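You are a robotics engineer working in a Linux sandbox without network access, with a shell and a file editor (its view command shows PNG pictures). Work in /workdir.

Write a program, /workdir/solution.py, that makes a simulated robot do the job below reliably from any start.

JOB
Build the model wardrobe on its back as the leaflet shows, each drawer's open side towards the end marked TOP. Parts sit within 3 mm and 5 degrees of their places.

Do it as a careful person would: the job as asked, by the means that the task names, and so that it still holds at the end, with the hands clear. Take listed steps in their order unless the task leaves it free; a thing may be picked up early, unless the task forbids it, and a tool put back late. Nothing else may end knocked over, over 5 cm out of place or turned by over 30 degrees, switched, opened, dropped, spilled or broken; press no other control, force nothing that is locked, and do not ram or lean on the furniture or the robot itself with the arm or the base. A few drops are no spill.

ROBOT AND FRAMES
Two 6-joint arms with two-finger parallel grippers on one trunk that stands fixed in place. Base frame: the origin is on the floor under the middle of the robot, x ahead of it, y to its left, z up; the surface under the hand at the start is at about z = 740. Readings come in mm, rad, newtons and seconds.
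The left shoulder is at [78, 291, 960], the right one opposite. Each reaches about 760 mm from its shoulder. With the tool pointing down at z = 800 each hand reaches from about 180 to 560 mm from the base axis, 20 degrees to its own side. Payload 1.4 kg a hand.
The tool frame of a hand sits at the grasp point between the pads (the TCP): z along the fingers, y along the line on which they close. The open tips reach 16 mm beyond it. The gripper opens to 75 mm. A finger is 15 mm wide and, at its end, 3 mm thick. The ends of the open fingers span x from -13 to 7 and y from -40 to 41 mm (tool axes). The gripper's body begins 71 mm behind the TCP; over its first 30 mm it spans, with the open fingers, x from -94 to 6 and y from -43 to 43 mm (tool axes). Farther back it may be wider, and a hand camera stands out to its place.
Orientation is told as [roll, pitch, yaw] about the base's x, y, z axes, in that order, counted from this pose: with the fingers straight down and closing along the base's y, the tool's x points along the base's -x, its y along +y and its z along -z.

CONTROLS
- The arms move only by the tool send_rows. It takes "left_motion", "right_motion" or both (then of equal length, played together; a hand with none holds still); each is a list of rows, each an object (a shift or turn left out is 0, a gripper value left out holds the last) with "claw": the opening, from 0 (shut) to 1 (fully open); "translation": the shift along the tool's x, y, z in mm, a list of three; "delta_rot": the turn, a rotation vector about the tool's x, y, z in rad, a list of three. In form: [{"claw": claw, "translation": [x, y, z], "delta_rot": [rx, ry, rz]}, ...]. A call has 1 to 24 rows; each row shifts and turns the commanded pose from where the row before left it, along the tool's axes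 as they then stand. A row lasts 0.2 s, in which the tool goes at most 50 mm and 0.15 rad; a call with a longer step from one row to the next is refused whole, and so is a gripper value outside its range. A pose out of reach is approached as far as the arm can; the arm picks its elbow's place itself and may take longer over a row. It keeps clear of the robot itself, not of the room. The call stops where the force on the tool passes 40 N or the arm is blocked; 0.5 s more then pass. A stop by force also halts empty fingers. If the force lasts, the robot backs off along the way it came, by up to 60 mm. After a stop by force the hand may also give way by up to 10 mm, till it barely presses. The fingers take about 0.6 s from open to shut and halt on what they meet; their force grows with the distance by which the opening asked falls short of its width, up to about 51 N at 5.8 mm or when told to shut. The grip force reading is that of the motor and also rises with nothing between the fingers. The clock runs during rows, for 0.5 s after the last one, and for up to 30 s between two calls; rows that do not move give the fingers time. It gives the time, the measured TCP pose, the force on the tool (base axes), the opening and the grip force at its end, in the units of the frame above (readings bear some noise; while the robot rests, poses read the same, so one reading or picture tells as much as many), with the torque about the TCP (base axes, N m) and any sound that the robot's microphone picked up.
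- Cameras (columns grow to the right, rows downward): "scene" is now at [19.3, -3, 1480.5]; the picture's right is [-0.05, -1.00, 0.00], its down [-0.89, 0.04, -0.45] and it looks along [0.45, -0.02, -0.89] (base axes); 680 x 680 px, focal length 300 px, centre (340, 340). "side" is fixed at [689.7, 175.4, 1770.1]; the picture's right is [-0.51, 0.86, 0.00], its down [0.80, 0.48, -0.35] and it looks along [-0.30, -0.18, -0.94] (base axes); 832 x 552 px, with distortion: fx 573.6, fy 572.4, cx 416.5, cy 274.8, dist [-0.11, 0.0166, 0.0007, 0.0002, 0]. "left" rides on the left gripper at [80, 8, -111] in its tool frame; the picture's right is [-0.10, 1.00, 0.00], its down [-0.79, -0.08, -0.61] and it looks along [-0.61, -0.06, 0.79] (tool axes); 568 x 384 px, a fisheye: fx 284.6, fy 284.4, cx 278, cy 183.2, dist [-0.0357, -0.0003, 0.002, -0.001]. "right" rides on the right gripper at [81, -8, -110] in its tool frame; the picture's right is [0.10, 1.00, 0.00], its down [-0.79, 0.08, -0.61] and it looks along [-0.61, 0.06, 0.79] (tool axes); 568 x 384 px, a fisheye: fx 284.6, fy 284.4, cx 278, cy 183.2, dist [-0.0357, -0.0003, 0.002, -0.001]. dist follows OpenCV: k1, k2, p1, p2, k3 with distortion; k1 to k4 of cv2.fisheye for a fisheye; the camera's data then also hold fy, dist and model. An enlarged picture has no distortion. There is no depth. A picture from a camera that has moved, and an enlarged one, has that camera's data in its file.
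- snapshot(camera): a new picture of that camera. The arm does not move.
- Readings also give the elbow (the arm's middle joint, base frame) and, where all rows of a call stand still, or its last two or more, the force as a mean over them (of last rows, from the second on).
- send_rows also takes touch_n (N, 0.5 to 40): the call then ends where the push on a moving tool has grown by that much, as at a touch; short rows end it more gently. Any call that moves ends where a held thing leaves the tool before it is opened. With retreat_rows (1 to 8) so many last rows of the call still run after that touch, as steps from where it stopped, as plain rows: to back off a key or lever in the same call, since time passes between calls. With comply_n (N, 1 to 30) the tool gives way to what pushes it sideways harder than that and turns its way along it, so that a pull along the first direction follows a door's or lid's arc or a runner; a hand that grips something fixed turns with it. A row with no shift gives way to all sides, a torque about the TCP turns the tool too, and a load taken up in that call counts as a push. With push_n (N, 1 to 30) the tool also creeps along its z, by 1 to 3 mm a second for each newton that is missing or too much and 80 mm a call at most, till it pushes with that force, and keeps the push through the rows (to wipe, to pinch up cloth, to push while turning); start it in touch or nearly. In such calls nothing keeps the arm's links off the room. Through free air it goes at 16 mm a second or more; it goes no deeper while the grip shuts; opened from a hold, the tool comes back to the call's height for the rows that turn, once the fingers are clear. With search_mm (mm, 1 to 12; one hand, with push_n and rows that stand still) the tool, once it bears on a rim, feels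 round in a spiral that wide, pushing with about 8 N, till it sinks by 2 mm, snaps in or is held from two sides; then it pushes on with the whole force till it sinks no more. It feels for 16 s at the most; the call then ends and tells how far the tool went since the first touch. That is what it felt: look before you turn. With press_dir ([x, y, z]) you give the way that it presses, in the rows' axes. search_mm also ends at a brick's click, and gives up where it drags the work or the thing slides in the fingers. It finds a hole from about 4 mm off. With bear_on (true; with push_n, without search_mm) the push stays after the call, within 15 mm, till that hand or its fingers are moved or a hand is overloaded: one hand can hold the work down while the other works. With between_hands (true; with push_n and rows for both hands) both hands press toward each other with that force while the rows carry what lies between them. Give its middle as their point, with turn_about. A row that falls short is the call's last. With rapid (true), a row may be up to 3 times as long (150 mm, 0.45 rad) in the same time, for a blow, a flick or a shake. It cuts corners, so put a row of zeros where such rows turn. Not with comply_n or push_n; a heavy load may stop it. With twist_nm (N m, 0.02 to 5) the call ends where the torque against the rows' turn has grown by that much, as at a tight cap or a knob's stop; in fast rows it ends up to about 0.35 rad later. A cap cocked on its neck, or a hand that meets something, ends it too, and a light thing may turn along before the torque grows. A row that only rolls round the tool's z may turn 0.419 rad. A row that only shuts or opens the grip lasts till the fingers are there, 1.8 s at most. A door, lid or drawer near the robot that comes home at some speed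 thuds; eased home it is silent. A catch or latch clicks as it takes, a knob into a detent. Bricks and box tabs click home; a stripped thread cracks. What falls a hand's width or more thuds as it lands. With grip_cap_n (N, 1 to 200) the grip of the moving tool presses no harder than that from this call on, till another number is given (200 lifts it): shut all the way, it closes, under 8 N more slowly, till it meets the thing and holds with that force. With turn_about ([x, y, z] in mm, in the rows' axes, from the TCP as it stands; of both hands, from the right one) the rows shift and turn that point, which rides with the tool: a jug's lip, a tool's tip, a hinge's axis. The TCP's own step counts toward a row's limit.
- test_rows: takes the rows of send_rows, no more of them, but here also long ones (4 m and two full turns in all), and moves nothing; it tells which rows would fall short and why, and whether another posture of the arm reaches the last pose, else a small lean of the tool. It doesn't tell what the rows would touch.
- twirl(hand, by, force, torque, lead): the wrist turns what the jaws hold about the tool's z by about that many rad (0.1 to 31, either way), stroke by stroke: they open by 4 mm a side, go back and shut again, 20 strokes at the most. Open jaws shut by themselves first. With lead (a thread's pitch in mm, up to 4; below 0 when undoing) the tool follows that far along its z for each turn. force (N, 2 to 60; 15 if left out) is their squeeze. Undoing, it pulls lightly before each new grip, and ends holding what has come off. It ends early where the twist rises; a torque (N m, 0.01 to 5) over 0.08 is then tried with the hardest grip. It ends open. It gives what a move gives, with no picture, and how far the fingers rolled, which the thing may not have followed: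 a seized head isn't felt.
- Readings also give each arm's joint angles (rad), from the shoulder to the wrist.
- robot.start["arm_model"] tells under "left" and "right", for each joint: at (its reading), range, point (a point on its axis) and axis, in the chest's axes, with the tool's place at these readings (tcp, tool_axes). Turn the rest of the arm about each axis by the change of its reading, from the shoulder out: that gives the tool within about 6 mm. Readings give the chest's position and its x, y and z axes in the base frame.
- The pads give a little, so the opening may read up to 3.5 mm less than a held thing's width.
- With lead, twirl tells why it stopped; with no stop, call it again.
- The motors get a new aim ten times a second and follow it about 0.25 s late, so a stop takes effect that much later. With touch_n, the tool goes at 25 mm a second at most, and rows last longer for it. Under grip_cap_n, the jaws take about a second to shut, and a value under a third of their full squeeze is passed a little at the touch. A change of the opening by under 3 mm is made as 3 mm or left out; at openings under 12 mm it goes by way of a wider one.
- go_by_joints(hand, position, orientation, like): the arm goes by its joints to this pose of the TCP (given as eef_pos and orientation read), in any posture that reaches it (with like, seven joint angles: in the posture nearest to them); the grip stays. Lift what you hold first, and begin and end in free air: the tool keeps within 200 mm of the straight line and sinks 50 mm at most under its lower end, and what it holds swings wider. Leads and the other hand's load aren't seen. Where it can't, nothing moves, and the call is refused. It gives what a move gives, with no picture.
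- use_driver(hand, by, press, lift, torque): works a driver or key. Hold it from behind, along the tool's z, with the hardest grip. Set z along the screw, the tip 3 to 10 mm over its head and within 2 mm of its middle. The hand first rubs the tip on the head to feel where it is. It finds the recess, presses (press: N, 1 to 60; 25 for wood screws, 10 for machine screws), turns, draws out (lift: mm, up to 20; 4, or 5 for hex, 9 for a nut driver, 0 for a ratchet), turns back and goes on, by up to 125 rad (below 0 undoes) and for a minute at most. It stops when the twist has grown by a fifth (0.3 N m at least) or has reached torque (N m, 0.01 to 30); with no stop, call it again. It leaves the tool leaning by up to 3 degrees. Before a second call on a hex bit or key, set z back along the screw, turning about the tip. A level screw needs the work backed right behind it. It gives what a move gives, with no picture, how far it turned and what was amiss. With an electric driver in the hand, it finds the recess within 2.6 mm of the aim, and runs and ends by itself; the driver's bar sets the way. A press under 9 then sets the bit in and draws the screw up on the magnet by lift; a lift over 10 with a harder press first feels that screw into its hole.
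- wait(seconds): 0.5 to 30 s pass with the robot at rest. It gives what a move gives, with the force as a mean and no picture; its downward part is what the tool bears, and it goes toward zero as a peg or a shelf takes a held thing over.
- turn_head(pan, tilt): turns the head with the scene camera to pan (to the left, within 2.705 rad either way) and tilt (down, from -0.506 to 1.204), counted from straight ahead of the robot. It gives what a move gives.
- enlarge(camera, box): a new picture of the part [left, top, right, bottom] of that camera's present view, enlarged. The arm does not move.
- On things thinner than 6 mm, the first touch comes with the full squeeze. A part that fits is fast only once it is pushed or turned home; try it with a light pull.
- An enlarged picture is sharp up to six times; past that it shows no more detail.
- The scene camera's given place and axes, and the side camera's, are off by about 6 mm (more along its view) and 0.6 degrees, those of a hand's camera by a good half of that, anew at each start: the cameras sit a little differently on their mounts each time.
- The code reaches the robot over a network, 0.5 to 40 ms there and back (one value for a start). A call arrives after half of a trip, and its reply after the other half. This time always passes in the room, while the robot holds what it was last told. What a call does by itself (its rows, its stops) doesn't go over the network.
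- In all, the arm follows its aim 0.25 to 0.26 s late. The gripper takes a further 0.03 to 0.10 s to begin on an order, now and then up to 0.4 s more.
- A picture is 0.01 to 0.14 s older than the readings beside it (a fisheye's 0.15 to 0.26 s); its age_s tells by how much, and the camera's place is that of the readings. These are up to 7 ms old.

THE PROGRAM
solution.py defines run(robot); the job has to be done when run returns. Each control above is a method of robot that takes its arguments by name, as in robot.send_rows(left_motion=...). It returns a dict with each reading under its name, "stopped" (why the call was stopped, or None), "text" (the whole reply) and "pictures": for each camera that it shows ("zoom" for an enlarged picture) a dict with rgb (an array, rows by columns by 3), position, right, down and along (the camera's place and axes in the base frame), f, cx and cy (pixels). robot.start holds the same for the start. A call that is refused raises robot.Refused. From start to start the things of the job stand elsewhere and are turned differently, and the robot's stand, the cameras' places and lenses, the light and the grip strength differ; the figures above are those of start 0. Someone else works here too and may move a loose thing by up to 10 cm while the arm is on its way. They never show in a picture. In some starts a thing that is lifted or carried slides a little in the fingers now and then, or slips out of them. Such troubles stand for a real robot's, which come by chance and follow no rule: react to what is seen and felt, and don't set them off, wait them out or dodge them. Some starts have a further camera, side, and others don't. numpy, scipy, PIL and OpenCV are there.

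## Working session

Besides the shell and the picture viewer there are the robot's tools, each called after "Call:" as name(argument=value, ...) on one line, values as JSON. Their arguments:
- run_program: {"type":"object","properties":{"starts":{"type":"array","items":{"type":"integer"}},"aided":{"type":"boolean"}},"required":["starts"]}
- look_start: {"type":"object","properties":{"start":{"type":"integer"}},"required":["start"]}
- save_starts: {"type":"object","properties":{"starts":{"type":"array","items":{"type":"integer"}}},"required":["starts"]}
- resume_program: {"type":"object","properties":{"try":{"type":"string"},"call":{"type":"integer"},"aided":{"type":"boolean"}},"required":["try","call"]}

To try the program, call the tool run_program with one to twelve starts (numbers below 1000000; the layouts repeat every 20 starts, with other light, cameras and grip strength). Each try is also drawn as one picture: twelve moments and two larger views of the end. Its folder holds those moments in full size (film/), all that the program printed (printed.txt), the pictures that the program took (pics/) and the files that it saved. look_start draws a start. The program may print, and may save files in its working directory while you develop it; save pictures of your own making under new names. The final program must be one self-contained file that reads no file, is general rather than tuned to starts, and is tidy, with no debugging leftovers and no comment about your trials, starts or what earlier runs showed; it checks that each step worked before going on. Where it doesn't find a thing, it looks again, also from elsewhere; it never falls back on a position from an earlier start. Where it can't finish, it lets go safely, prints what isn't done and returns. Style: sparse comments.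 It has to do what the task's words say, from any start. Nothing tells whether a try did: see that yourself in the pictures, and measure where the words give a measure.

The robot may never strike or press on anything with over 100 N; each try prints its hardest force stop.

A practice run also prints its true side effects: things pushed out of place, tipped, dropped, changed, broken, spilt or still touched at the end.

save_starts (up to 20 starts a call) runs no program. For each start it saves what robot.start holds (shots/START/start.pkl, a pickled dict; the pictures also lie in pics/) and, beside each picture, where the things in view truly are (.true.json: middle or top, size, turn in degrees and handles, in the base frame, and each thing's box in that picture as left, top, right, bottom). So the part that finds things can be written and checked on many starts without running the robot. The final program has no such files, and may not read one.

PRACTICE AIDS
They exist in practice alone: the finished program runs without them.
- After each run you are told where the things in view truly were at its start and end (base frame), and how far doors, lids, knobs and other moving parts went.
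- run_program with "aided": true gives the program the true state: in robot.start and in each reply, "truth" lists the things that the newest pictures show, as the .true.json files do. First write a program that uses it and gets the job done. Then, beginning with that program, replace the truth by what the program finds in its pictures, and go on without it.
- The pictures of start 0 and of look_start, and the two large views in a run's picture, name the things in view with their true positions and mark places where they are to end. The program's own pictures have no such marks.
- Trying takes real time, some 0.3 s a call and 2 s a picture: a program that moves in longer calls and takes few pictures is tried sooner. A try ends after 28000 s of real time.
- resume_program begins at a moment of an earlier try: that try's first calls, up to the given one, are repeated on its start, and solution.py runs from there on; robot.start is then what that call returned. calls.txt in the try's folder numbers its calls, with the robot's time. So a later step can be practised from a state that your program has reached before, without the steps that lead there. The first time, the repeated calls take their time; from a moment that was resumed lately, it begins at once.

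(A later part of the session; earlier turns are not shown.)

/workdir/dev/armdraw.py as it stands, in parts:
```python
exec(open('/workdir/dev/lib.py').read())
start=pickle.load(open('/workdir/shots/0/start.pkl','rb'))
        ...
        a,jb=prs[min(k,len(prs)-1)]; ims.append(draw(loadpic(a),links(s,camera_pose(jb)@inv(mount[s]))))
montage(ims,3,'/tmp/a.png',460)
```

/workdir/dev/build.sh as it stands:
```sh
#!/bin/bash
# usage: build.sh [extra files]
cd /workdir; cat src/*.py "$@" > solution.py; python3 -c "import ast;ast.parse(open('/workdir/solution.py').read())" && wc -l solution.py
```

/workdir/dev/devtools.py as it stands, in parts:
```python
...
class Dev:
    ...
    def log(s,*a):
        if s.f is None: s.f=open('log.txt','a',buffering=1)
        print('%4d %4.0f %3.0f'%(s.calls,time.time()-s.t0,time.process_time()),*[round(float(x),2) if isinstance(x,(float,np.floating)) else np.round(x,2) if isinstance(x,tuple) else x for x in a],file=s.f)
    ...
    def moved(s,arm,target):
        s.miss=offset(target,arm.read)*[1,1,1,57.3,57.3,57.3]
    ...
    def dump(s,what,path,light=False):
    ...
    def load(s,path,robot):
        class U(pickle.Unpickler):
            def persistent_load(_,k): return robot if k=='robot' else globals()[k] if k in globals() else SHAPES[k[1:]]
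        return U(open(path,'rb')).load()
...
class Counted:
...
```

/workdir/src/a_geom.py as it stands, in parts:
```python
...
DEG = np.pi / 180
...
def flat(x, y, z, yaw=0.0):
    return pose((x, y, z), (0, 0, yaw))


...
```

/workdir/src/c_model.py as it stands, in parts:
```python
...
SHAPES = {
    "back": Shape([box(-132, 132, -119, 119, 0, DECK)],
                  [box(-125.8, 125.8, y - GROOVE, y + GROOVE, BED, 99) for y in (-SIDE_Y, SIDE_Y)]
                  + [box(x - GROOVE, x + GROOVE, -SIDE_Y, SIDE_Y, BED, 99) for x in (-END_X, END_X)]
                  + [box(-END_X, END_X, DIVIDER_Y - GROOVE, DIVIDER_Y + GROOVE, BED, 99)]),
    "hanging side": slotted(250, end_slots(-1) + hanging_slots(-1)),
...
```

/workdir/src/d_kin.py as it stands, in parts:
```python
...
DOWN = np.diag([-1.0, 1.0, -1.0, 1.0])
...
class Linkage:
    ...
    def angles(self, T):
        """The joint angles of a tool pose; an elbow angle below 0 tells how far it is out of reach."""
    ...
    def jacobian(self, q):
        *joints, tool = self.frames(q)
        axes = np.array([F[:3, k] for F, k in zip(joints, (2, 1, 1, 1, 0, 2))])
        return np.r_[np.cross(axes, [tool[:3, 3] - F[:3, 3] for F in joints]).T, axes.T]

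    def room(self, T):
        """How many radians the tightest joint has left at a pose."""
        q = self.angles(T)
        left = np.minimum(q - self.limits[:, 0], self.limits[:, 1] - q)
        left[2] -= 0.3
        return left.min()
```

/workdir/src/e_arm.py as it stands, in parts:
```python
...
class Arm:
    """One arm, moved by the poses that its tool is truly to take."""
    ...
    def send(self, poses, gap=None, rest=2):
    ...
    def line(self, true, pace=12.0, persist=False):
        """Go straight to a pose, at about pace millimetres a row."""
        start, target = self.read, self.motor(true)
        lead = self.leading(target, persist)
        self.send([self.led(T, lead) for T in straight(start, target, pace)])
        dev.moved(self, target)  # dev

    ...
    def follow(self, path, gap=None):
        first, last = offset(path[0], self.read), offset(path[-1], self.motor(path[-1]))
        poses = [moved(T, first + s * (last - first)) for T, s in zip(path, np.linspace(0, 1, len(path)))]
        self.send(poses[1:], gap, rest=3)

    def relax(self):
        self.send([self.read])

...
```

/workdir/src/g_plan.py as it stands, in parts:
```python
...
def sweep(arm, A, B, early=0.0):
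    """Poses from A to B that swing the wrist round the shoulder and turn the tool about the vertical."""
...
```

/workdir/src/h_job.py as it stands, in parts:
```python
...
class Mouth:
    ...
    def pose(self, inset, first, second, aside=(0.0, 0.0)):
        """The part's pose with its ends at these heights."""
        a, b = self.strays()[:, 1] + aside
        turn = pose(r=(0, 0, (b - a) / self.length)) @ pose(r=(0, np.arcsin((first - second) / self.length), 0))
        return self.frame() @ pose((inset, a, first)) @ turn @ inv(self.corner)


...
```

Call:
run_program(starts=[0,1,2])

```text
start 0: the program ran to its end; ended at 1328 s after 1290 calls; force stops 0; side effects: none; picture: runs/013_start0/film.png
truly, at the start (base frame, mm): grooved back panel middle [381.0, -9.0, 747.0], turned -90.0 degrees; hanging bay side middle [413.0, 145.0, 782.0], turned -90.0 degrees; drawer bay side middle [413.0, -225.0, 782.0], turned -90.0 degrees; model floor board middle [413.0, 185.0, 782.0], turned -90.0 degrees; model roof board middle [413.0, 225.0, 782.0], turned -90.0 degrees; model divider middle [413.0, -185.0, 782.0], turned -90.0 degrees; model clothes rail middle [415.0, 414.0, 762.0], turned -90.0 degrees; long model shelf middle [337.0, 265.0, 774.0], turned -90.0 degrees; long model shelf middle [489.0, 265.0, 774.0], turned -90.0 degrees; short model shelf middle [340.0, -265.0, 774.0], turned -90.0 degrees; short model shelf middle [486.0, -265.0, 774.0], turned -90.0 degrees; short model shelf middle [340.0, -305.0, 774.0], turned -90.0 degrees; short model shelf middle [486.0, -305.0, 774.0], turned -90.0 degrees; model drawer insert middle [367.0, -440.0, 776.0], turned 172.0 degrees; model drawer insert middle [606.0,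 -302.0, 776.0], turned -42.0 degrees; model drawer insert middle [533.0, -402.0, 776.0], turned 132.0 degrees
truly, at the end (base frame, mm): grooved back panel middle [359.0, -15.0, 747.0], turned -87.0 degrees; hanging bay side middle [354.0, 93.0, 782.0], turned -87.0 degrees; drawer bay side middle [365.0, -122.0, 782.0], turned -87.0 degrees; model floor board middle [245.0, -20.0, 782.0], turned 3.0 degrees; model roof board middle [474.0, -9.0, 782.0], turned 3.0 degrees; model divider middle [361.0, -37.0, 782.0], turned -87.0 degrees; model clothes rail middle [401.0, 31.0, 788.0], turned -177.0 degrees; long model shelf middle [433.0, 32.0, 781.0], turned -177.0 degrees; long model shelf middle [288.0, 25.0, 781.0], turned -177.0 degrees; short model shelf middle [428.0, -76.0, 781.0], turned 2.0 degrees; short model shelf middle [337.0, -80.0, 781.0], turned 3.0 degrees; short model shelf middle [382.0, -78.0, 781.0], turned 2.0 degrees; short model shelf middle [293.0, -82.0, 781.0], turned 3.0 degrees; model drawer insert middle [359.0, -79.0, 791.0], turned -87.0 degrees; model drawer insert middle [272.0, -83.0, 791.0], turned -87.0 degrees; model drawer insert middle [315.0, -81.0, 791.0], turned 93.0 degrees
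CRASH ValueError('min() iterable argument is empty')

start 1: the program ran to its end; ended at 379 s after 346 calls; force stops 0; side effects: mw top is still touched; picture: runs/013_start1/film.png
truly, at the start (base frame, mm): grooved back panel middle [439.0, -18.0, 747.0], turned -93.0 degrees; hanging bay side middle [463.0, 145.0, 782.0], turned -90.0 degrees; drawer bay side middle [463.0, -225.0, 782.0], turned -90.0 degrees; model floor board middle [463.0, 185.0, 782.0], turned -90.0 degrees; model roof board middle [463.0, 225.0, 782.0], turned -90.0 degrees; model divider middle [463.0, -185.0, 782.0], turned -90.0 degrees; model clothes rail middle [465.0, 414.0, 762.0], turned -90.0 degrees; long model shelf middle [387.0, 265.0, 774.0], turned -90.0 degrees; long model shelf middle [539.0, 265.0, 774.0], turned -90.0 degrees; short model shelf middle [390.0, -265.0, 774.0], turned -90.0 degrees; short model shelf middle [536.0, -265.0, 774.0], turned -90.0 degrees; short model shelf middle [390.0, -305.0, 774.0], turned -90.0 degrees; short model shelf middle [536.0, -305.0, 774.0], turned -90.0 degrees; model drawer insert middle [328.0, -390.0, 776.0], turned -14.0 degrees; model drawer insert middle [297.0, -496.0, 776.0], turned -133.0 degrees; model drawer insert middle [621.0, -510.0, 776.0], turned 111.0 degrees
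truly, at the end (base frame, mm): grooved back panel middle [366.0, -23.0, 747.0], turned -91.0 degrees; hanging bay side middle [368.0, 85.0, 782.0], turned -91.0 degrees; drawer bay side middle [364.0, -135.0, 782.0], turned -91.0 degrees; model floor board middle [463.0, 185.0, 782.0], turned -90.0 degrees; model roof board middle [478.0, -30.0, 844.0], turned -1.0 degrees; model divider middle [463.0, -185.0, 782.0], turned -90.0 degrees; model clothes rail middle [465.0, 414.0, 762.0], turned -90.0 degrees; long model shelf middle [387.0, 265.0, 774.0], turned -90.0 degrees; long model shelf middle [539.0, 265.0, 774.0], turned -90.0 degrees; short model shelf middle [390.0, -265.0, 774.0], turned -90.0 degrees; short model shelf middle [536.0, -265.0, 774.0], turned -90.0 degrees; short model shelf middle [390.0, -305.0, 774.0], turned -90.0 degrees; short model shelf middle [536.0, -305.0, 774.0], turned -90.0 degrees; model drawer insert middle [328.0, -390.0, 776.0], turned -14.0 degrees; model drawer insert middle [297.0, -496.0, 776.0], turned -133.0 degrees; model drawer insert middle [621.0, -510.0, 776.0], turned 111.0 degrees
CRASH Trouble("the roof doesn't go in")

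start 2: the program ran to its end; ended at 377 s after 365 calls; force stops 0; side effects: mw top is still touched; picture: runs/013_start2/film.png
truly, at the start (base frame, mm): grooved back panel middle [401.0, -31.0, 747.0], turned -89.0 degrees; hanging bay side middle [413.0, 145.0, 782.0], turned -90.0 degrees; drawer bay side middle [413.0, -225.0, 782.0], turned -90.0 degrees; model floor board middle [413.0, 185.0, 782.0], turned -90.0 degrees; model roof board middle [413.0, 225.0, 782.0], turned -90.0 degrees; model divider middle [413.0, -185.0, 782.0], turned -90.0 degrees; model clothes rail middle [415.0, 414.0, 762.0], turned -90.0 degrees; long model shelf middle [337.0, 265.0, 774.0], turned -90.0 degrees; long model shelf middle [489.0, 265.0, 774.0], turned -90.0 degrees; short model shelf middle [340.0, -265.0, 774.0], turned -90.0 degrees; short model shelf middle [486.0, -265.0, 774.0], turned -90.0 degrees; short model shelf middle [340.0, -305.0, 774.0], turned -90.0 degrees; short model shelf middle [486.0, -305.0, 774.0], turned -90.0 degrees; model drawer insert middle [306.0, -481.0, 776.0], turned 105.0 degrees; model drawer insert middle [432.0, -382.0, 776.0], turned -173.0 degrees; model drawer insert middle [391.0, -475.0, 776.0], turned -73.0 degrees
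truly, at the end (base frame, mm): grooved back panel middle [357.0, -31.0, 747.0], turned -89.0 degrees; hanging bay side middle [355.0, 77.0, 782.0], turned -89.0 degrees; drawer bay side middle [360.0, -142.0, 782.0], turned -89.0 degrees; model floor board middle [413.0, 185.0, 782.0], turned -90.0 degrees; model roof board middle [469.0, -33.0, 844.0], turned 1.0 degrees; model divider middle [413.0, -185.0, 782.0], turned -90.0 degrees; model clothes rail middle [415.0, 414.0, 762.0], turned -90.0 degrees; long model shelf middle [337.0, 265.0, 774.0], turned -90.0 degrees; long model shelf middle [489.0, 265.0, 774.0], turned -90.0 degrees; short model shelf middle [340.0, -265.0, 774.0], turned -90.0 degrees; short model shelf middle [486.0, -265.0, 774.0], turned -90.0 degrees; short model shelf middle [340.0, -305.0, 774.0], turned -90.0 degrees; short model shelf middle [486.0, -305.0, 774.0], turned -90.0 degrees; model drawer insert middle [306.0, -481.0, 776.0], turned 105.0 degrees; model drawer insert middle [432.0, -382.0, 776.0], turned -173.0 degrees; model drawer insert middle [391.0, -475.0, 776.0], turned -73.0 degrees
CRASH Trouble("the roof doesn't go in")
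```

```bash
cd /workdir && awk '/CHECKPOINT set down roof/{f++} f>=1' runs/013_start2/log.txt | cut -c1-190 | sed -n '1,52p' | cut -c 1-5,14-
```

```text
 240  CHECKPOINT set down roof
 240  PLAN roof right 3.1 [-4.02  0.   57.33] [ 0.34  0.   -0.94] [0. 1. 0.]
 247        improve roof 1550.0 1563.0 [ 0.   -0.01  0.   -0.   -0.   -0.01]
 247     obs top 0.90/815 own 0.98/855  dh [ 0.7 -0.2 -0.7 -0.   0.   0. ]  motor [ 0.2  1.4 -3.8  0.4  0.5  0.1]
 247  pick roof 34.57 [  1. 175.] [  0.04   3.83 -62.59  -0.2   -0.7   -0.11]
 250     obs top 0.91/778 own 0.97/835  dh [-0.3 -0.3  0.1  0.1  0.1 -0.1]  motor [ 2.1  0.4  1.8  0.1  0.4 -0.2]
 250  pick roof 0 [  0.99 177.  ] [ -1.89  -0.08 -36.43  -0.2   -0.44   0.24]
 253     obs top 0.89/653 own 0.97/725  dh [ 0.1 -0.2 -0.1 -0.  -0.1  0. ]  motor [ 1.5  0.3  1.  -0.   0.4 -0.2]
 253  pick roof 0 [  0.99 179.  ] [-1.56 -0.04 -0.85  0.06 -0.27  0.17]
 255  gripped 8.5
 259        improve roof 1410.0 1398.0 [ 0.11  0.05  0.35 -0.01  0.26 -0.04]
 259     obs top 0.92/644 own 0.96/851 held 0.87/125 dh [-1.2  1.7 -0.7 -0.   0.1  0.2] [ 0.6 -0.  -0.   0.1  0.2  0.4] motor [-2.8 -4.4 -7.7 -0.8  0.7 -0.2]
 259  lifted [  0.87 125.  ] [ 1.78 -0.11  0.29 -0.21 -0.09 -0.32]
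 263        improve door 1592.0 1585.0 [-5.7   5.78  0.01 -0.   -0.   -1.03]
 263        improve roof 1592.0 1589.0 [-0.05  0.02 -0.05 -0.01 -0.01 -0.01]
 263     obs top 0.96/1200 own 0.94/470 held 0.96/166 dh [ 0.3  2.   1.6 -0.3 -0.5  0.1] [-0.3 -0.   0.4  0.  -0.2  0. ] motor [-2.8 -4.4 -7.7 -0.8  0.7 -0.2]
 263  hover [ 8.02  0.07 28.45  7.04 -0.69 39.86]
 266     obs top 0.95/1186 own 0.96/454 held 0.96/172 dh [-0.3 -0.3 -0.3 -0.1 -0.  -0. ] [ 0.1 -0.  -0.1 -0.  -0.   0. ] motor [ 0.3  0.2  3.3 -0.3 -0.1 -0.3]
 266  line up [ 7  6 21] [ 7.03  0.44  9.54  5.9  -0.83 23.37] [-0.38 -0.34  0.3  -0.48] [ 0.5 -0.5 -0.7]
 269     obs top 0.96/1188 own 0.97/479 held 0.98/192 dh [ 0.1 -0.1 -0.   0.  -0.1 -0.1] [ 0.  -0.  -0.1  0.   0.   0. ] motor [ 0.  -0.5 -0.7 -0.2  0.   0.2]
 269  line up [ 7  6 21] [ 6.53 -0.2   5.67  5.38  0.04 19.7 ] [-0.38 -0.35  0.3  -0.48] [ 0.1  0.2 -1.1]
 272     obs top 0.96/1211 own 0.96/407 held 0.97/191 dh [-0.2 -0.1  0.  -0.   0.1  0.2] [-0.  0.  0.  0. -0. -0.] motor [ 0.5 -0.3  3.1 -0.2 -0.2 -0.1]
 272  line up [ 7 -6  9] [ 6.71 -0.44 -2.5   5.55 -0.39 11.84] [-0.39 -0.34  0.29 -0.48] [ 0.3  1.  -0.6]
 275     obs top 0.96/1235 own 0.98/456 held 0.99/237 dh [ 0.2 -0.1  0.1 -0.  -0.  -0. ] [ 0. -0. -0. -0. -0.  0.] motor [-1.4 -1.2 -1.5 -0.3  0.2 -0.1]
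 275  line up [ 7 -6  9] [ 5.82  1.54 -6.89  4.64  1.06  6.87] [-0.4  -0.34  0.32 -0.48] [-0.3 -0.5 -0.7]
 278     obs top 0.96/1234 own 0.98/457 held 0.99/239 dh [-0.  -0.2 -0.1  0.   0.  -0.1] [-0.  0.  0.  0. -0.  0.] motor [-0.9 -1.  -1.8 -0.3  0.2  0. ]
 278  line up [ 7 -6  9] [ 5.85  1.38 -7.35  4.67  0.94  6.42] [-0.38 -0.34  0.35 -0.48] [-2.  -0.8 -1.4]
 281     obs top 0.96/1226 own 0.98/461 held 0.98/236 dh [-0.2 -0.  -0.1  0.  -0.  -0. ] [ 0.  -0.  -0.1  0.   0.  -0. ] motor [-0.7 -0.8 -1.2 -0.3  0.2 -0.1]
 281  line up [ 7 -6  9] [ 6.26  1.24 -6.85  5.09  0.72  7.06] [-0.37 -0.35  0.34 -0.49] [-0.9 -1.2 -1.8]
 284     obs top 0.96/1233 own 0.97/444 held 0.98/240 dh [-0.3  0.5 -0.3 -0.   0.1  0.1] [-0.1 -0.   0.  -0.   0.   0. ] motor [ 0.   1.1 -5.7 -0.5  0.4 -0.2]
 284  work in [-1. -6.  9.] [0. 0.] [  3.4    1.12 -11.08  -0.66   0.34   1.97] [-3.31 -0.4   0.34 -0.49] [ 1.5  1.9 -1.1]
 287     obs top 0.96/1269 own 0.98/445 held 0.99/270 dh [-0.4 -0.1 -0.   0.1 -0.1 -0. ] [ 0.  0.  0.  0. -0.  0.] motor [ 0.   1.1 -5.7 -0.5  0.4 -0.2]
 287  work in [-1. -6.  9.] [-1.  0.] [  3.8    2.76 -12.46  -2.56   3.44  -0.12] [-5.7  -0.31  0.3  -0.52] [ 0.2  1.1 -1.1]
 290     obs top 0.96/1240 own 0.98/444 held 0.98/235 dh [ 0.2 -0.3  0.1  0.   0.   0. ] [-0.  -0.   0.  -0.  -0.1  0. ] motor [ 0.   1.1 -5.7 -0.5  0.4 -0.2]
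 290  work in [-1. -6.  9.] [-1.5  0. ] [ 4.64  0.67 -7.88 -3.25  1.54  4.86] [-7.21 -0.28  0.3  -0.51] [-2.3 -0.1 -1. ]
 293     obs top 0.97/1244 own 0.98/446 held 0.98/232 dh [ 0.2  0.2 -0.1 -0.1  0.   0. ] [ 0.1  0.  -0.1  0.   0.   0. ] motor [ 0.   1.1 -5.7 -0.5  0.4 -0.2]
 293  work in [-1. -6.  9.] [-2.  0.] [ 3.99 -0.12 -7.81 -3.89  0.49  4.98] [-7.18 -0.24  0.32 -0.49] [-0.2 -0.8 -1.1]
 296     obs top 0.96/1230 own 0.97/417 held 0.98/223 dh [ 1.7 -2.3  0.4  0.  -0.1 -0.3] [-0.1  0.   0.   0.   0.   0. ] motor [-0.9 -2.3 -3.7 -0.4  0.6 -0.1]
 296  line up [ 7 -6  9] [ 8.98  0.63 -8.69  1.02 -0.99  4.86] [-7.23 -0.25  0.29 -0.5 ] [-1.1 -1.1 -0.7]
 299     obs top 0.96/1236 own 0.98/449 held 0.98/234 dh [-0.2 -0.  -0.6 -0.1  0.  -0. ] [ 0.1 -0.  -0.1 -0.  -0.  -0. ] motor [-0.4 -2.4 -2.3 -0.3  0.5 -0.1]
 299  line up [ 7 -6  9] [11.44  1.5  -8.46  3.47  0.72  5.19] [-7.18 -0.25  0.35 -0.49] [-0.3 -1.1 -1.1]
 302     obs top 0.97/1244 own 0.98/457 held 0.99/237 dh [0.1 0.1 0.1 0.1 0.1 0. ] [-0.1 -0.   0.   0.   0.  -0. ] motor [-1.  -1.3 -3.1 -0.4  0.4 -0.1]
 302  line up [ 7 -6  9] [12.57  1.6  -8.4   4.59  1.12  5.37] [-7.18 -0.25  0.35 -0.49] [0.6 0.3 0. ]
 305     obs top 0.97/1249 own 0.98/457 held 0.98/240 dh [ 0.1 -0.1 -0.2 -0.  -0.   0. ] [-0.1 -0.   0.  -0.  -0.   0. ] motor [-1.4 -0.2 -2.6 -0.3  0.5  0. ]
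 305  line up [ 7 -6  9] [13.4   1.75 -8.33  5.42  1.75  5.54] [-7.2  -0.22  0.33 -0.5 ] [-0.1 -0.4 -0.6]
 308     obs top 0.96/1259 own 0.98/456 held 0.98/268 dh [-1.8  2.4  0.1  0.  -0.   0.3] [ 0.1  0.  -0.   0.   0.   0. ] motor [-2.6 -0.5 -7.2 -0.6  1.  -0.1]
 308  work in [-1. -6.  9.] [0. 0.] [  7.78   5.04 -12.3   -0.15   5.24   0.63] [-7.21 -0.22  0.32 -0.49] [ 1.9  1.  -0.7]
 311     obs top 0.96/1265 own 0.97/439 held 0.99/268 dh [-0.3  0.  -0.  -0.   0.   0.1] [-0.  0. -0.  0. -0. -0.] motor [-2.6 -0.5 -7.2 -0.6  1.  -0.1]
 311  work in [-1. -6.  9.] [-1.  0.] [  4.01   3.85 -11.78  -3.97   3.89   0.75] [-7.3  -0.25  0.32 -0.52] [ 0.   0.1 -1.5]
 314     obs top 0.97/1234 own 0.97/445 held 0.98/233 dh [ 0.1 -0.3  0.1  0.  -0.1 -0.1] [-0. -0.  0. -0.  0.  0.] motor [-2.6 -0.5 -7.2 -0.6  1.  -0.1]
 314  work in [-1. -6.  9.] [-1.5  0. ] [ 5.22  1.26 -8.75 -3.24  1.45  4.57] [-7.75 -0.26  0.29 -0.51] [-1.3  0.3 -1.1]
 317     obs top 0.97/1220 own 0.97/379 held 0.98/189 dh [ 0.2  0.3  0.  -0.   0.1 -0.1] [ 0.  -0.1 -0.  -0.   0.   0. ] motor [-2.6 -0.5 -7.2 -0.6  1.  -0.1]
```

```bash
cd /workdir && cat >> dev/lib.py <<'E'
class _Dev:
    def __getattr__(s,k): return lambda *a,**kw: None
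dev=_Dev()
def loadst(path,robot=None):
    class U(pickle.Unpickler):
        def persistent_load(_,k): return robot if k=='robot' else globals()[k] if k in globals() else SHAPES[k[1:]]
    return U(open(path,'rb')).load()
E
cat > dev/lag1.py <<'E'
exec(open('/workdir/dev/lib.py').read())
R=[]
for si,run in enumerate(sys.argv[1:]):
    prev=None
    for f in sorted(glob.glob(f'/workdir/runs/{run}/st*.pkl')):
        bench,arm,pts,sus,learn,z=loadst(f); n=int(f[-8:-4]); L=arm.linkage
        q,c=L.angles(arm.read),L.angles(arm.command)
        J=L.jacobian(q); w=arm.read[:3,:3]@[-35,0,-110]; lev=J[2]+np.cross(J[3:].T,w)[:,2]
        if prev and n-prev[0]==3 and prev[1]==arm.side and abs(arm.force[2])<2.5:
            R.append(np.r_[si,arm.side=='right',n,(q-prev[2])*1e3,(c-q)*1e3,lev,(c-prev[3])*1e3])
        prev=n,arm.side,q,c
R=np.array(R); np.save('/tmp/lag.npy',R); print(R.shape)
def scatter(panels,path,cols=3,w=460,h=300):
    rows=-(-len(panels)//cols); W=np.full((rows*h,cols*w,3),255,np.uint8); C=[(200,0,0),(0,150,0),(0,0,220),(0,140,200),(150,0,150),(100,100,100),(200,200,0),(0,0,0)]
    for i,(t,x,y,c,xl,yl) in enumerate(panels):
        ox,oy=(i%cols)*w,(i//cols)*h; X=lambda v:int(ox+10+(v-xl[0])/(xl[1]-xl[0])*(w-20)); Y=lambda v:int(oy+h-10-(v-yl[0])/(yl[1]-yl[0])*(h-20))
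        for g in np.arange(-100,100,5):
            if yl[0]<=g<=yl[1]: cv2.line(W,(X(xl[0]),Y(g)),(X(xl[1]),Y(g)),(220,220,220) if g else (0,0,0))
        if xl[0]<0<xl[1]: cv2.line(W,(X(0),Y(yl[0])),(X(0),Y(yl[1])),(0,0,0))
        for a,b,k in zip(np.clip(x,*xl),np.clip(y,*yl),c): cv2.circle(W,(X(a),Y(b)),2,C[int(k)%8],-1)
        cv2.putText(W,f'{t} x{xl} y{yl}',(ox+12,oy+20),0,0.45,(0,0,0))
    cv2.imwrite(path,W)
col=R[:,0]*2+R[:,1]
P=[(f'lag{j} vs move',R[:,3+j],R[:,9+j],col,(-30,30),(-25,25)) for j in range(6)]
for j in(1,2,3):
    m=np.abs(R[:,3+j])>2.5; P.append((f'lag{j} vs lever',R[m,15+j],R[m,9+j],col[m],{1:(-500,-150),2:(-450,-100),3:(-100,100)}[j],(-25,25)))
scatter(P,'/tmp/a.png')
E
OMP_NUM_THREADS=1 python3 dev/lag1.py 013_start0 013_start1 013_start2
```

```text
(448, 27)
```

View /tmp/a.png

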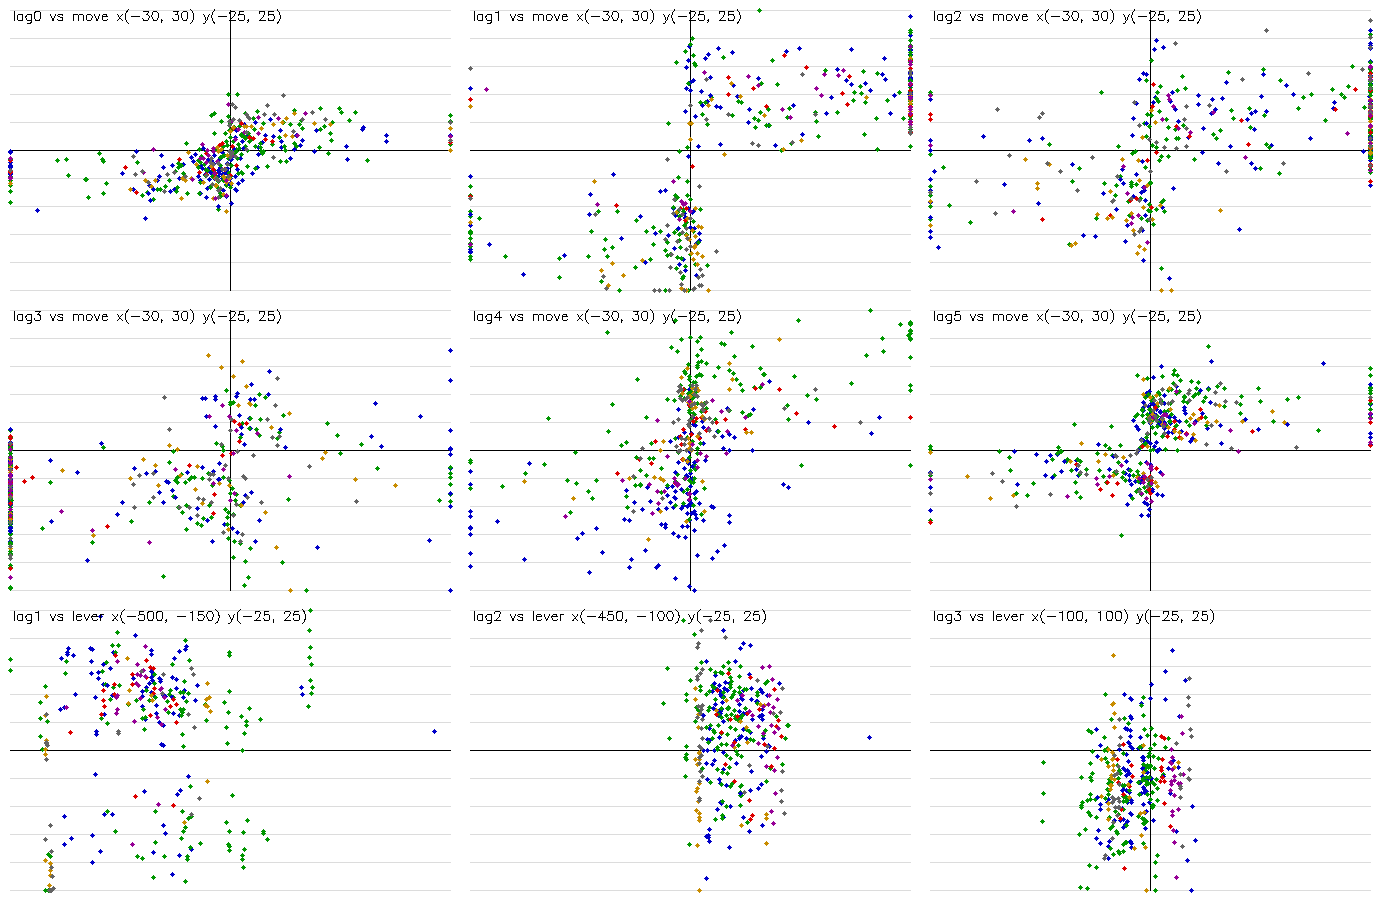

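```bash
cd /workdir && cat >> dev/lib.py <<'E'
def scatter(panels,path,cols=3,w=460,h=300,grid=5):
    rows=-(-len(panels)//cols); W=np.full((rows*h,cols*w,3),255,np.uint8); C=[(200,0,0),(0,150,0),(0,0,220),(0,140,200),(150,0,150),(100,100,100),(200,200,0),(0,0,0)]
    for i,(t,x,y,c,xl,yl) in enumerate(panels):
        ox,oy=(i%cols)*w,(i//cols)*h; X=lambda v:int(ox+10+(v-xl[0])/(xl[1]-xl[0])*(w-20)); Y=lambda v:int(oy+h-10-(v-yl[0])/(yl[1]-yl[0])*(h-20))
        for g in np.arange(-40,40)*grid:
            if yl[0]<=g<=yl[1]: cv2.line(W,(X(xl[0]),Y(g)),(X(xl[1]),Y(g)),(220,220,220) if g else (0,0,0))
        if xl[0]<0<xl[1]: cv2.line(W,(X(0),Y(yl[0])),(X(0),Y(yl[1])),(0,0,0))
        for a,b,k in zip(np.clip(x,*xl),np.clip(y,*yl),c): cv2.circle(W,(X(a),Y(b)),2,C[int(k)%8],-1)
        cv2.putText(W,f'{t} x{xl} y{yl}',(ox+12,oy+20),0,0.45,(0,0,0))
    cv2.imwrite(path,W)
E
cat > dev/lag2.py <<'E'
exec(open('/workdir/dev/lib.py').read())
R=np.load('/tmp/lag.npy'); R=R[R[:,0]==0]; P=[]
for j in range(6):
    for side in(0,1):
        r=R[R[:,1]==side]; c=np.where(r[:,3+j]>2.5,2,np.where(r[:,3+j]<-2.5,0,5)); P.append((f'j{j} side{side} red+ blue-',r[:,2],r[:,9+j],c,(0,1300),(-25,25)))
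scatter(P,'/tmp/a.png',2,690,220)
E
OMP_NUM_THREADS=1 python3 dev/lag2.py
```

```text
(no output)
```

View /tmp/a.png

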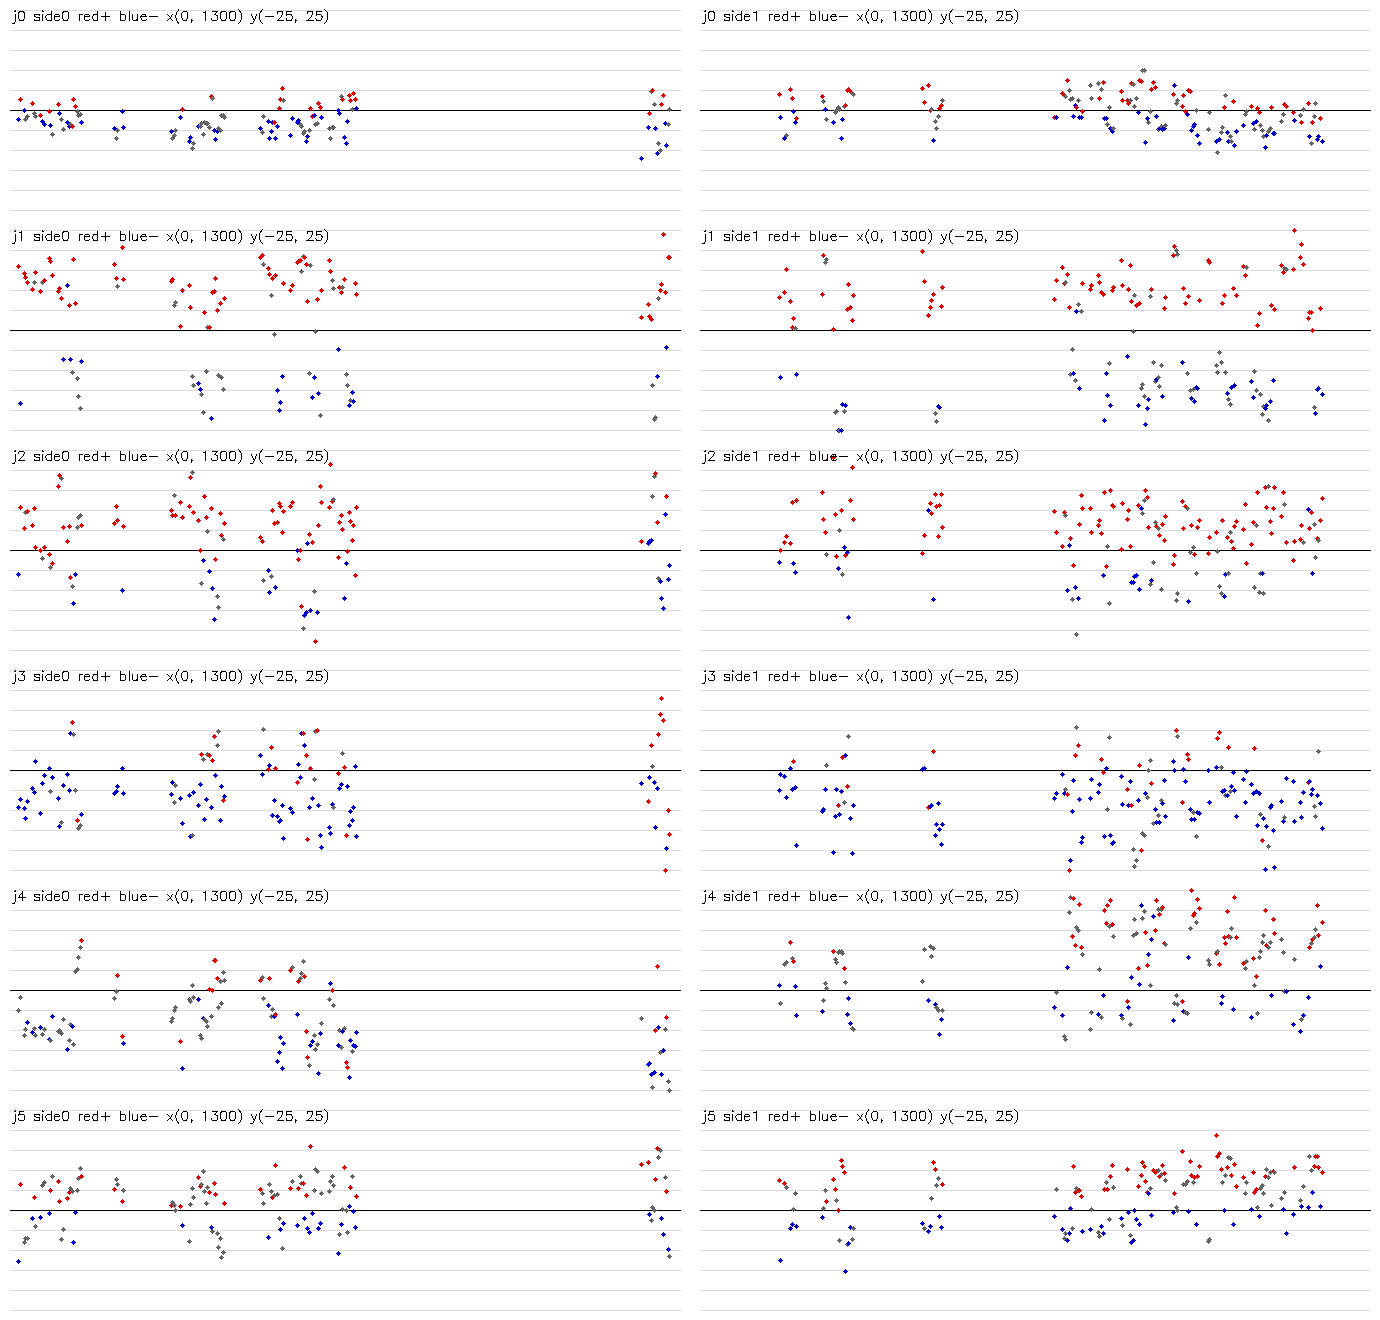

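```bash
cd /workdir && cat dev/exp2.py | cut -c1-220; echo ------; cat dev/exp3.py | cut -c1-220; echo -----; cat dev/base0.py | cut -c1-200
```

```text
import pickle
class A0:
    def __init__(s,robot,h):
        s.robot=robot;s.h=h;s.r=robot.start;s.cmd=tool_pose(s.r,h);s.K=Linkage(s.r,h)
    def rows(s,Ts,claw=None,**kw):
        rows=[]
        for T in Ts:
            d=twist(inv(s.cmd)@T); rows.append({'translation':d[:3].tolist(),'delta_rot':d[3:].tolist()}); s.cmd=T
            if claw is not None: rows[-1]['claw']=claw
        for i in range(0,len(rows),24): s.r=s.robot.send_rows(**{s.h+'_motion':rows[i:i+24]},**kw)
        return s.r
    def go(s,T,extra=0,step=30,**kw):
        n=int(max(np.linalg.norm(T[:3,3]-s.cmd[:3,3])/step,np.linalg.norm(rotvec(inv(s.cmd)@T))/0.1))+1
        return s.rows([blend(s.cmd,T,(i+1)/n) for i in range(n)]+[T]*extra,**kw)
def run(robot):
    rng=np.random.default_rng(1)
    L=A0(robot,'left'); T0=flat(360,40,860)@pose(r=(0,-4*DEG,0))@DOWN; L.go(T0,2)
    log=[]
    def rec(tag): log.append((tag,L.cmd.copy(),{k:v for k,v in L.r.items() if k!='pictures'}))
    pre=np.array([.012,0,0,0,-.025,.02])
    def P(T,h,a): return L.K.tool(L.K.angles(shifted(T,[0,0,h]))+a*pre)
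    pats={'P1':lambda T:[P(T,20,0),P(T,20,0),P(T,15,0),P(T,10,0),P(T,5,0),T],
          'P2':lambda T:[P(T,20,1),P(T,20,1),P(T,15,.5),P(T,10,0),P(T,5,0),T],
          'P3':lambda T:[P(T,25,1),P(T,25,1),P(T,12,.5),T],
          'P4':lambda T:[P(T,20,1),P(T,20,1)]+[P(T,20*s,s) for s in np.linspace(1,0,11)[1:]]}
    for name,pat in pats.items():
        for i in range(12): L.rows(pat(T0)); rec(name+'fix')
        for i in range(16):
            T=shifted(T0,np.r_[rng.normal(size=2)*1.0,0])@pose(r=(0,0,rng.normal()*.003))
            L.rows(pat(T)); rec(name+'rnd')
    for i in range(24): L.rows([shifted(L.cmd,[0,0,-1.])]); rec('creep')
    pickle.dump(log,open('log.pkl','wb'))
    T=flat(350,40,790)@DOWN; L.go(T,3,claw=0)
    r=L.go(shifted(T,[0,0,-40]),step=4,touch_n=8); print(r['text'])
    r=robot.send_rows(left_motion=[{'translation':[0,0,0]}]*5+[{'translation':[5,0,0]}]*14,push_n=14); print(r['text'])
    r=robot.send_rows(left_motion=[{'translation':[0,0,-20]}]*5); print(r['text'])
------

import pickle
def run(robot):
    r=robot.start; rows={}
    for h,y in(('left',520),('right',-560)):
        A=tool_pose(r,h); B=flat(250,y,1000)@DOWN; n=16
        rows[h+'_motion']=[dict(translation=d[:3].tolist(),delta_rot=d[3:].tolist()) for d in(twist(inv(blend(A,B,i/n))@blend(A,B,(i+1)/n)) for i in range(n))]
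    robot.send_rows(**rows)
    r=robot.turn_head(pan=0,tilt=1.08); print(r['pictures'].keys())
    p=robot.snapshot(camera='scene')['pictures']['scene']; v=View(p,Frame(camera_pose(p)))
    print(v.project(np.array([[180,500,740],[180,-640,740],[800,500,740],[800,-640,800]])))
    for top in(150,260):
        for left in(130,280,430):
            robot.enlarge(camera='scene',box=[left,top,left+170,top+170])
-----
import numpy as np, time, pickle
from scipy.spatial.transform import Rotation as Rot
R0=np.diag([-1.,1,-1])
np.set_printoptions(suppress=True,precision=2,linewidth=200)
def pose(r,h):
    return np.array(r[h+'_eef_pos']), Rot.from_euler('xyz',r[h+'_orientation']).as_matrix()@R0
def toolR(yaw,lean=0,roll=0):
    return Rot.from_euler('z',yaw,degrees=True).as_matrix()@Rot.from_euler('y',-lean,degrees=True).as_matrix()@Rot.from_euler('x',roll,degrees=True).as_matrix()@R0
class Arm:
    def __init__(s,robot,h):
        s.robot=robot;s.h=h;s.r=robot.start;s.p,s.R=pose(s.r,h)
    def go(s,p=None,R=None,step=30,rstep=0.1,claw=None,extra=0,**kw):
        p=s.p if p is None else np.array(p,float); R=s.R if R is None else R
        rv=Rot.from_matrix(s.R.T@R).as_rotvec()
        n=int(max(1,np.ceil(np.linalg.norm(p-s.p)/step),np.ceil(np.linalg.norm(rv)/rstep)))
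        rows=[];Rc=s.R
        for i in range(n):
            row={'translation':(Rc.T@(p-s.p)/n).tolist(),'delta_rot':(rv/n).tolist()}
            if claw is not None: row['claw']=claw
            rows.append(row);Rc=Rc@Rot.from_rotvec(rv/n).as_matrix()
        rows+=[{'translation':[0,0,0]}]*extra
        for i in range(0,len(rows),24):
            s.r=s.robot.send_rows(**{s.h+'_motion':rows[i:i+24]},**kw)
            if s.r['stopped']: print('STOPPED',s.r['stopped']); break
        s.p,s.R=p,R
        return s.r
    def show(s,tag=''):
        p,R=pose(s.r,s.h)
        print(tag,'cmd',s.p,'err',p-s.p,'rot',np.degrees(Rot.from_matrix(R@s.R.T).as_rotvec()),'q',np.array(s.r[s.h+'_joint angles'])[[0,1,3,4,5,6]].round(4).tolist(),'F',s.r[s.h+'_ft_force'],'gap',s.
```

```bash
cd /workdir && cat > dev/exp4.py <<'E'
def run(robot):
    robot=Counted(robot); log=[]
    for side,T in(('right',flat(480,-20,880,90*DEG)@pose(r=(0,-20*DEG,0))@DOWN),('left',flat(300,30,880,-70*DEG)@DOWN)):
        arm=Arm(robot,side); L=arm.linkage
        if side=='right':
            o=Arm(robot,'left'); o.follow([o.read]+sweep(o,o.read,flat(250,520,1000)@DOWN)); keep=o
            if L.room(T)<0.1: T=flat(480,-20,880,90*DEG)@pose(r=(0,20*DEG,0))@DOWN
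        else:
            last.follow([last.read]+sweep(last,last.read,flat(250,-560,1000)@DOWN)); arm=keep
        last=arm
        arm.follow([arm.read]+sweep(arm,arm.read,T))
        for j in range(6):
            arm.relax(); base=arm.command; J=L.jacobian(L.angles(base))
            amp=[12,30,22,20,20,14][j]
            for s in list(np.linspace(0,amp,16)[1:])+list(np.linspace(amp,-amp,27)[1:])+list(np.linspace(-amp,amp*0.4,15)[1:]):
                arm.send([moved(base,J[:,j]*s*1e-3)],rest=0)
                log.append((side,j,L.angles(arm.command),L.angles(arm.read),np.array(robot.last[side+'_joint angles'])))
    pickle.dump(log,open('log.pkl','wb'))
E
dev/build.sh dev/devtools.py dev/exp4.py
```

```text
1823 solution.py
```

Call:
run_program(starts=[2])

```text
start 2: the program ran to its end; ended at 506 s after 677 calls; force stops 0; side effects: none; picture: runs/014_start2/film.png
truly, at the start (base frame, mm): grooved back panel middle [401.0, -31.0, 747.0], turned -89.0 degrees; hanging bay side middle [413.0, 145.0, 782.0], turned -90.0 degrees; drawer bay side middle [413.0, -225.0, 782.0], turned -90.0 degrees; model floor board middle [413.0, 185.0, 782.0], turned -90.0 degrees; model roof board middle [413.0, 225.0, 782.0], turned -90.0 degrees; model divider middle [413.0, -185.0, 782.0], turned -90.0 degrees; model clothes rail middle [415.0, 414.0, 762.0], turned -90.0 degrees; long model shelf middle [337.0, 265.0, 774.0], turned -90.0 degrees; long model shelf middle [489.0, 265.0, 774.0], turned -90.0 degrees; short model shelf middle [340.0, -265.0, 774.0], turned -90.0 degrees; short model shelf middle [486.0, -265.0, 774.0], turned -90.0 degrees; short model shelf middle [340.0, -305.0, 774.0], turned -90.0 degrees; short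 model shelf middle [486.0, -305.0, 774.0], turned -90.0 degrees; model drawer insert middle [306.0, -481.0, 776.0], turned 105.0 degrees; model drawer insert middle [432.0, -382.0, 776.0], turned -173.0 degrees; model drawer insert middle [391.0, -475.0, 776.0], turned -73.0 degrees
truly, at the end (base frame, mm): grooved back panel middle [401.0, -31.0, 747.0], turned -89.0 degrees; hanging bay side middle [413.0, 145.0, 782.0], turned -90.0 degrees; drawer bay side middle [413.0, -225.0, 782.0], turned -90.0 degrees; model floor board middle [413.0, 185.0, 782.0], turned -90.0 degrees; model roof board middle [413.0, 225.0, 782.0], turned -90.0 degrees; model divider middle [413.0, -185.0, 782.0], turned -90.0 degrees; model clothes rail middle [415.0, 414.0, 762.0], turned -90.0 degrees; long model shelf middle [337.0, 265.0, 774.0], turned -90.0 degrees; long model shelf middle [489.0, 265.0, 774.0], turned -90.0 degrees; short model shelf middle [340.0, -265.0, 774.0], turned -90.0 degrees; short model shelf middle [486.0, -265.0, 774.0], turned -90.0 degrees; short model shelf middle [340.0, -305.0, 774.0], turned -90.0 degrees; short model shelf middle [486.0, -305.0, 774.0], turned -90.0 degrees; model drawer insert middle [306.0, -481.0, 776.0], turned 105.0 degrees; model drawer insert middle [432.0, -382.0, 776.0], turned -173.0 degrees; model drawer insert middle [391.0, -475.0, 776.0], turned -73.0 degrees
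```

```bash
cd /workdir; ls; ls src dev runs; wc -l src/*.py; cat dev/build.sh; cat dev/cfg.json
```

```text
dev
pics
runs
shots
solution.py
src
start0
dev:
an1.py
an2.py
an3.py
an4.py
armdraw.py
base0.py
build.sh
carve.py
cfg.json
det1.py
devtools.py
exp1.py
exp2.py
exp3.py
exp4.py
geo1.py
geo2.py
geo3.py
kin0.py
lag1.py
lag2.py
lib.py
mont.py
planes.py
rect.py
stack.py
tips.py

runs:
011_start0
011_start1
012_start0
012_start1
012_start2
013_start0
013_start1
013_start2
014_start2

src:
a_geom.py
b_vision.py
c_model.py
d_kin.py
e_arm.py
f_bench.py
g_plan.py
h_job.py
  239 src/a_geom.py
  291 src/b_vision.py
  117 src/c_model.py
   72 src/d_kin.py
  155 src/e_arm.py
  265 src/f_bench.py
  192 src/g_plan.py
  405 src/h_job.py
 1736 total
#!/bin/bash
# usage: build.sh [extra files]
cd /workdir; cat src/*.py "$@" > solution.py; python3 -c "import ast;ast.parse(open('/workdir/solution.py').read())" && wc -l solution.py
{"upto":17}
```

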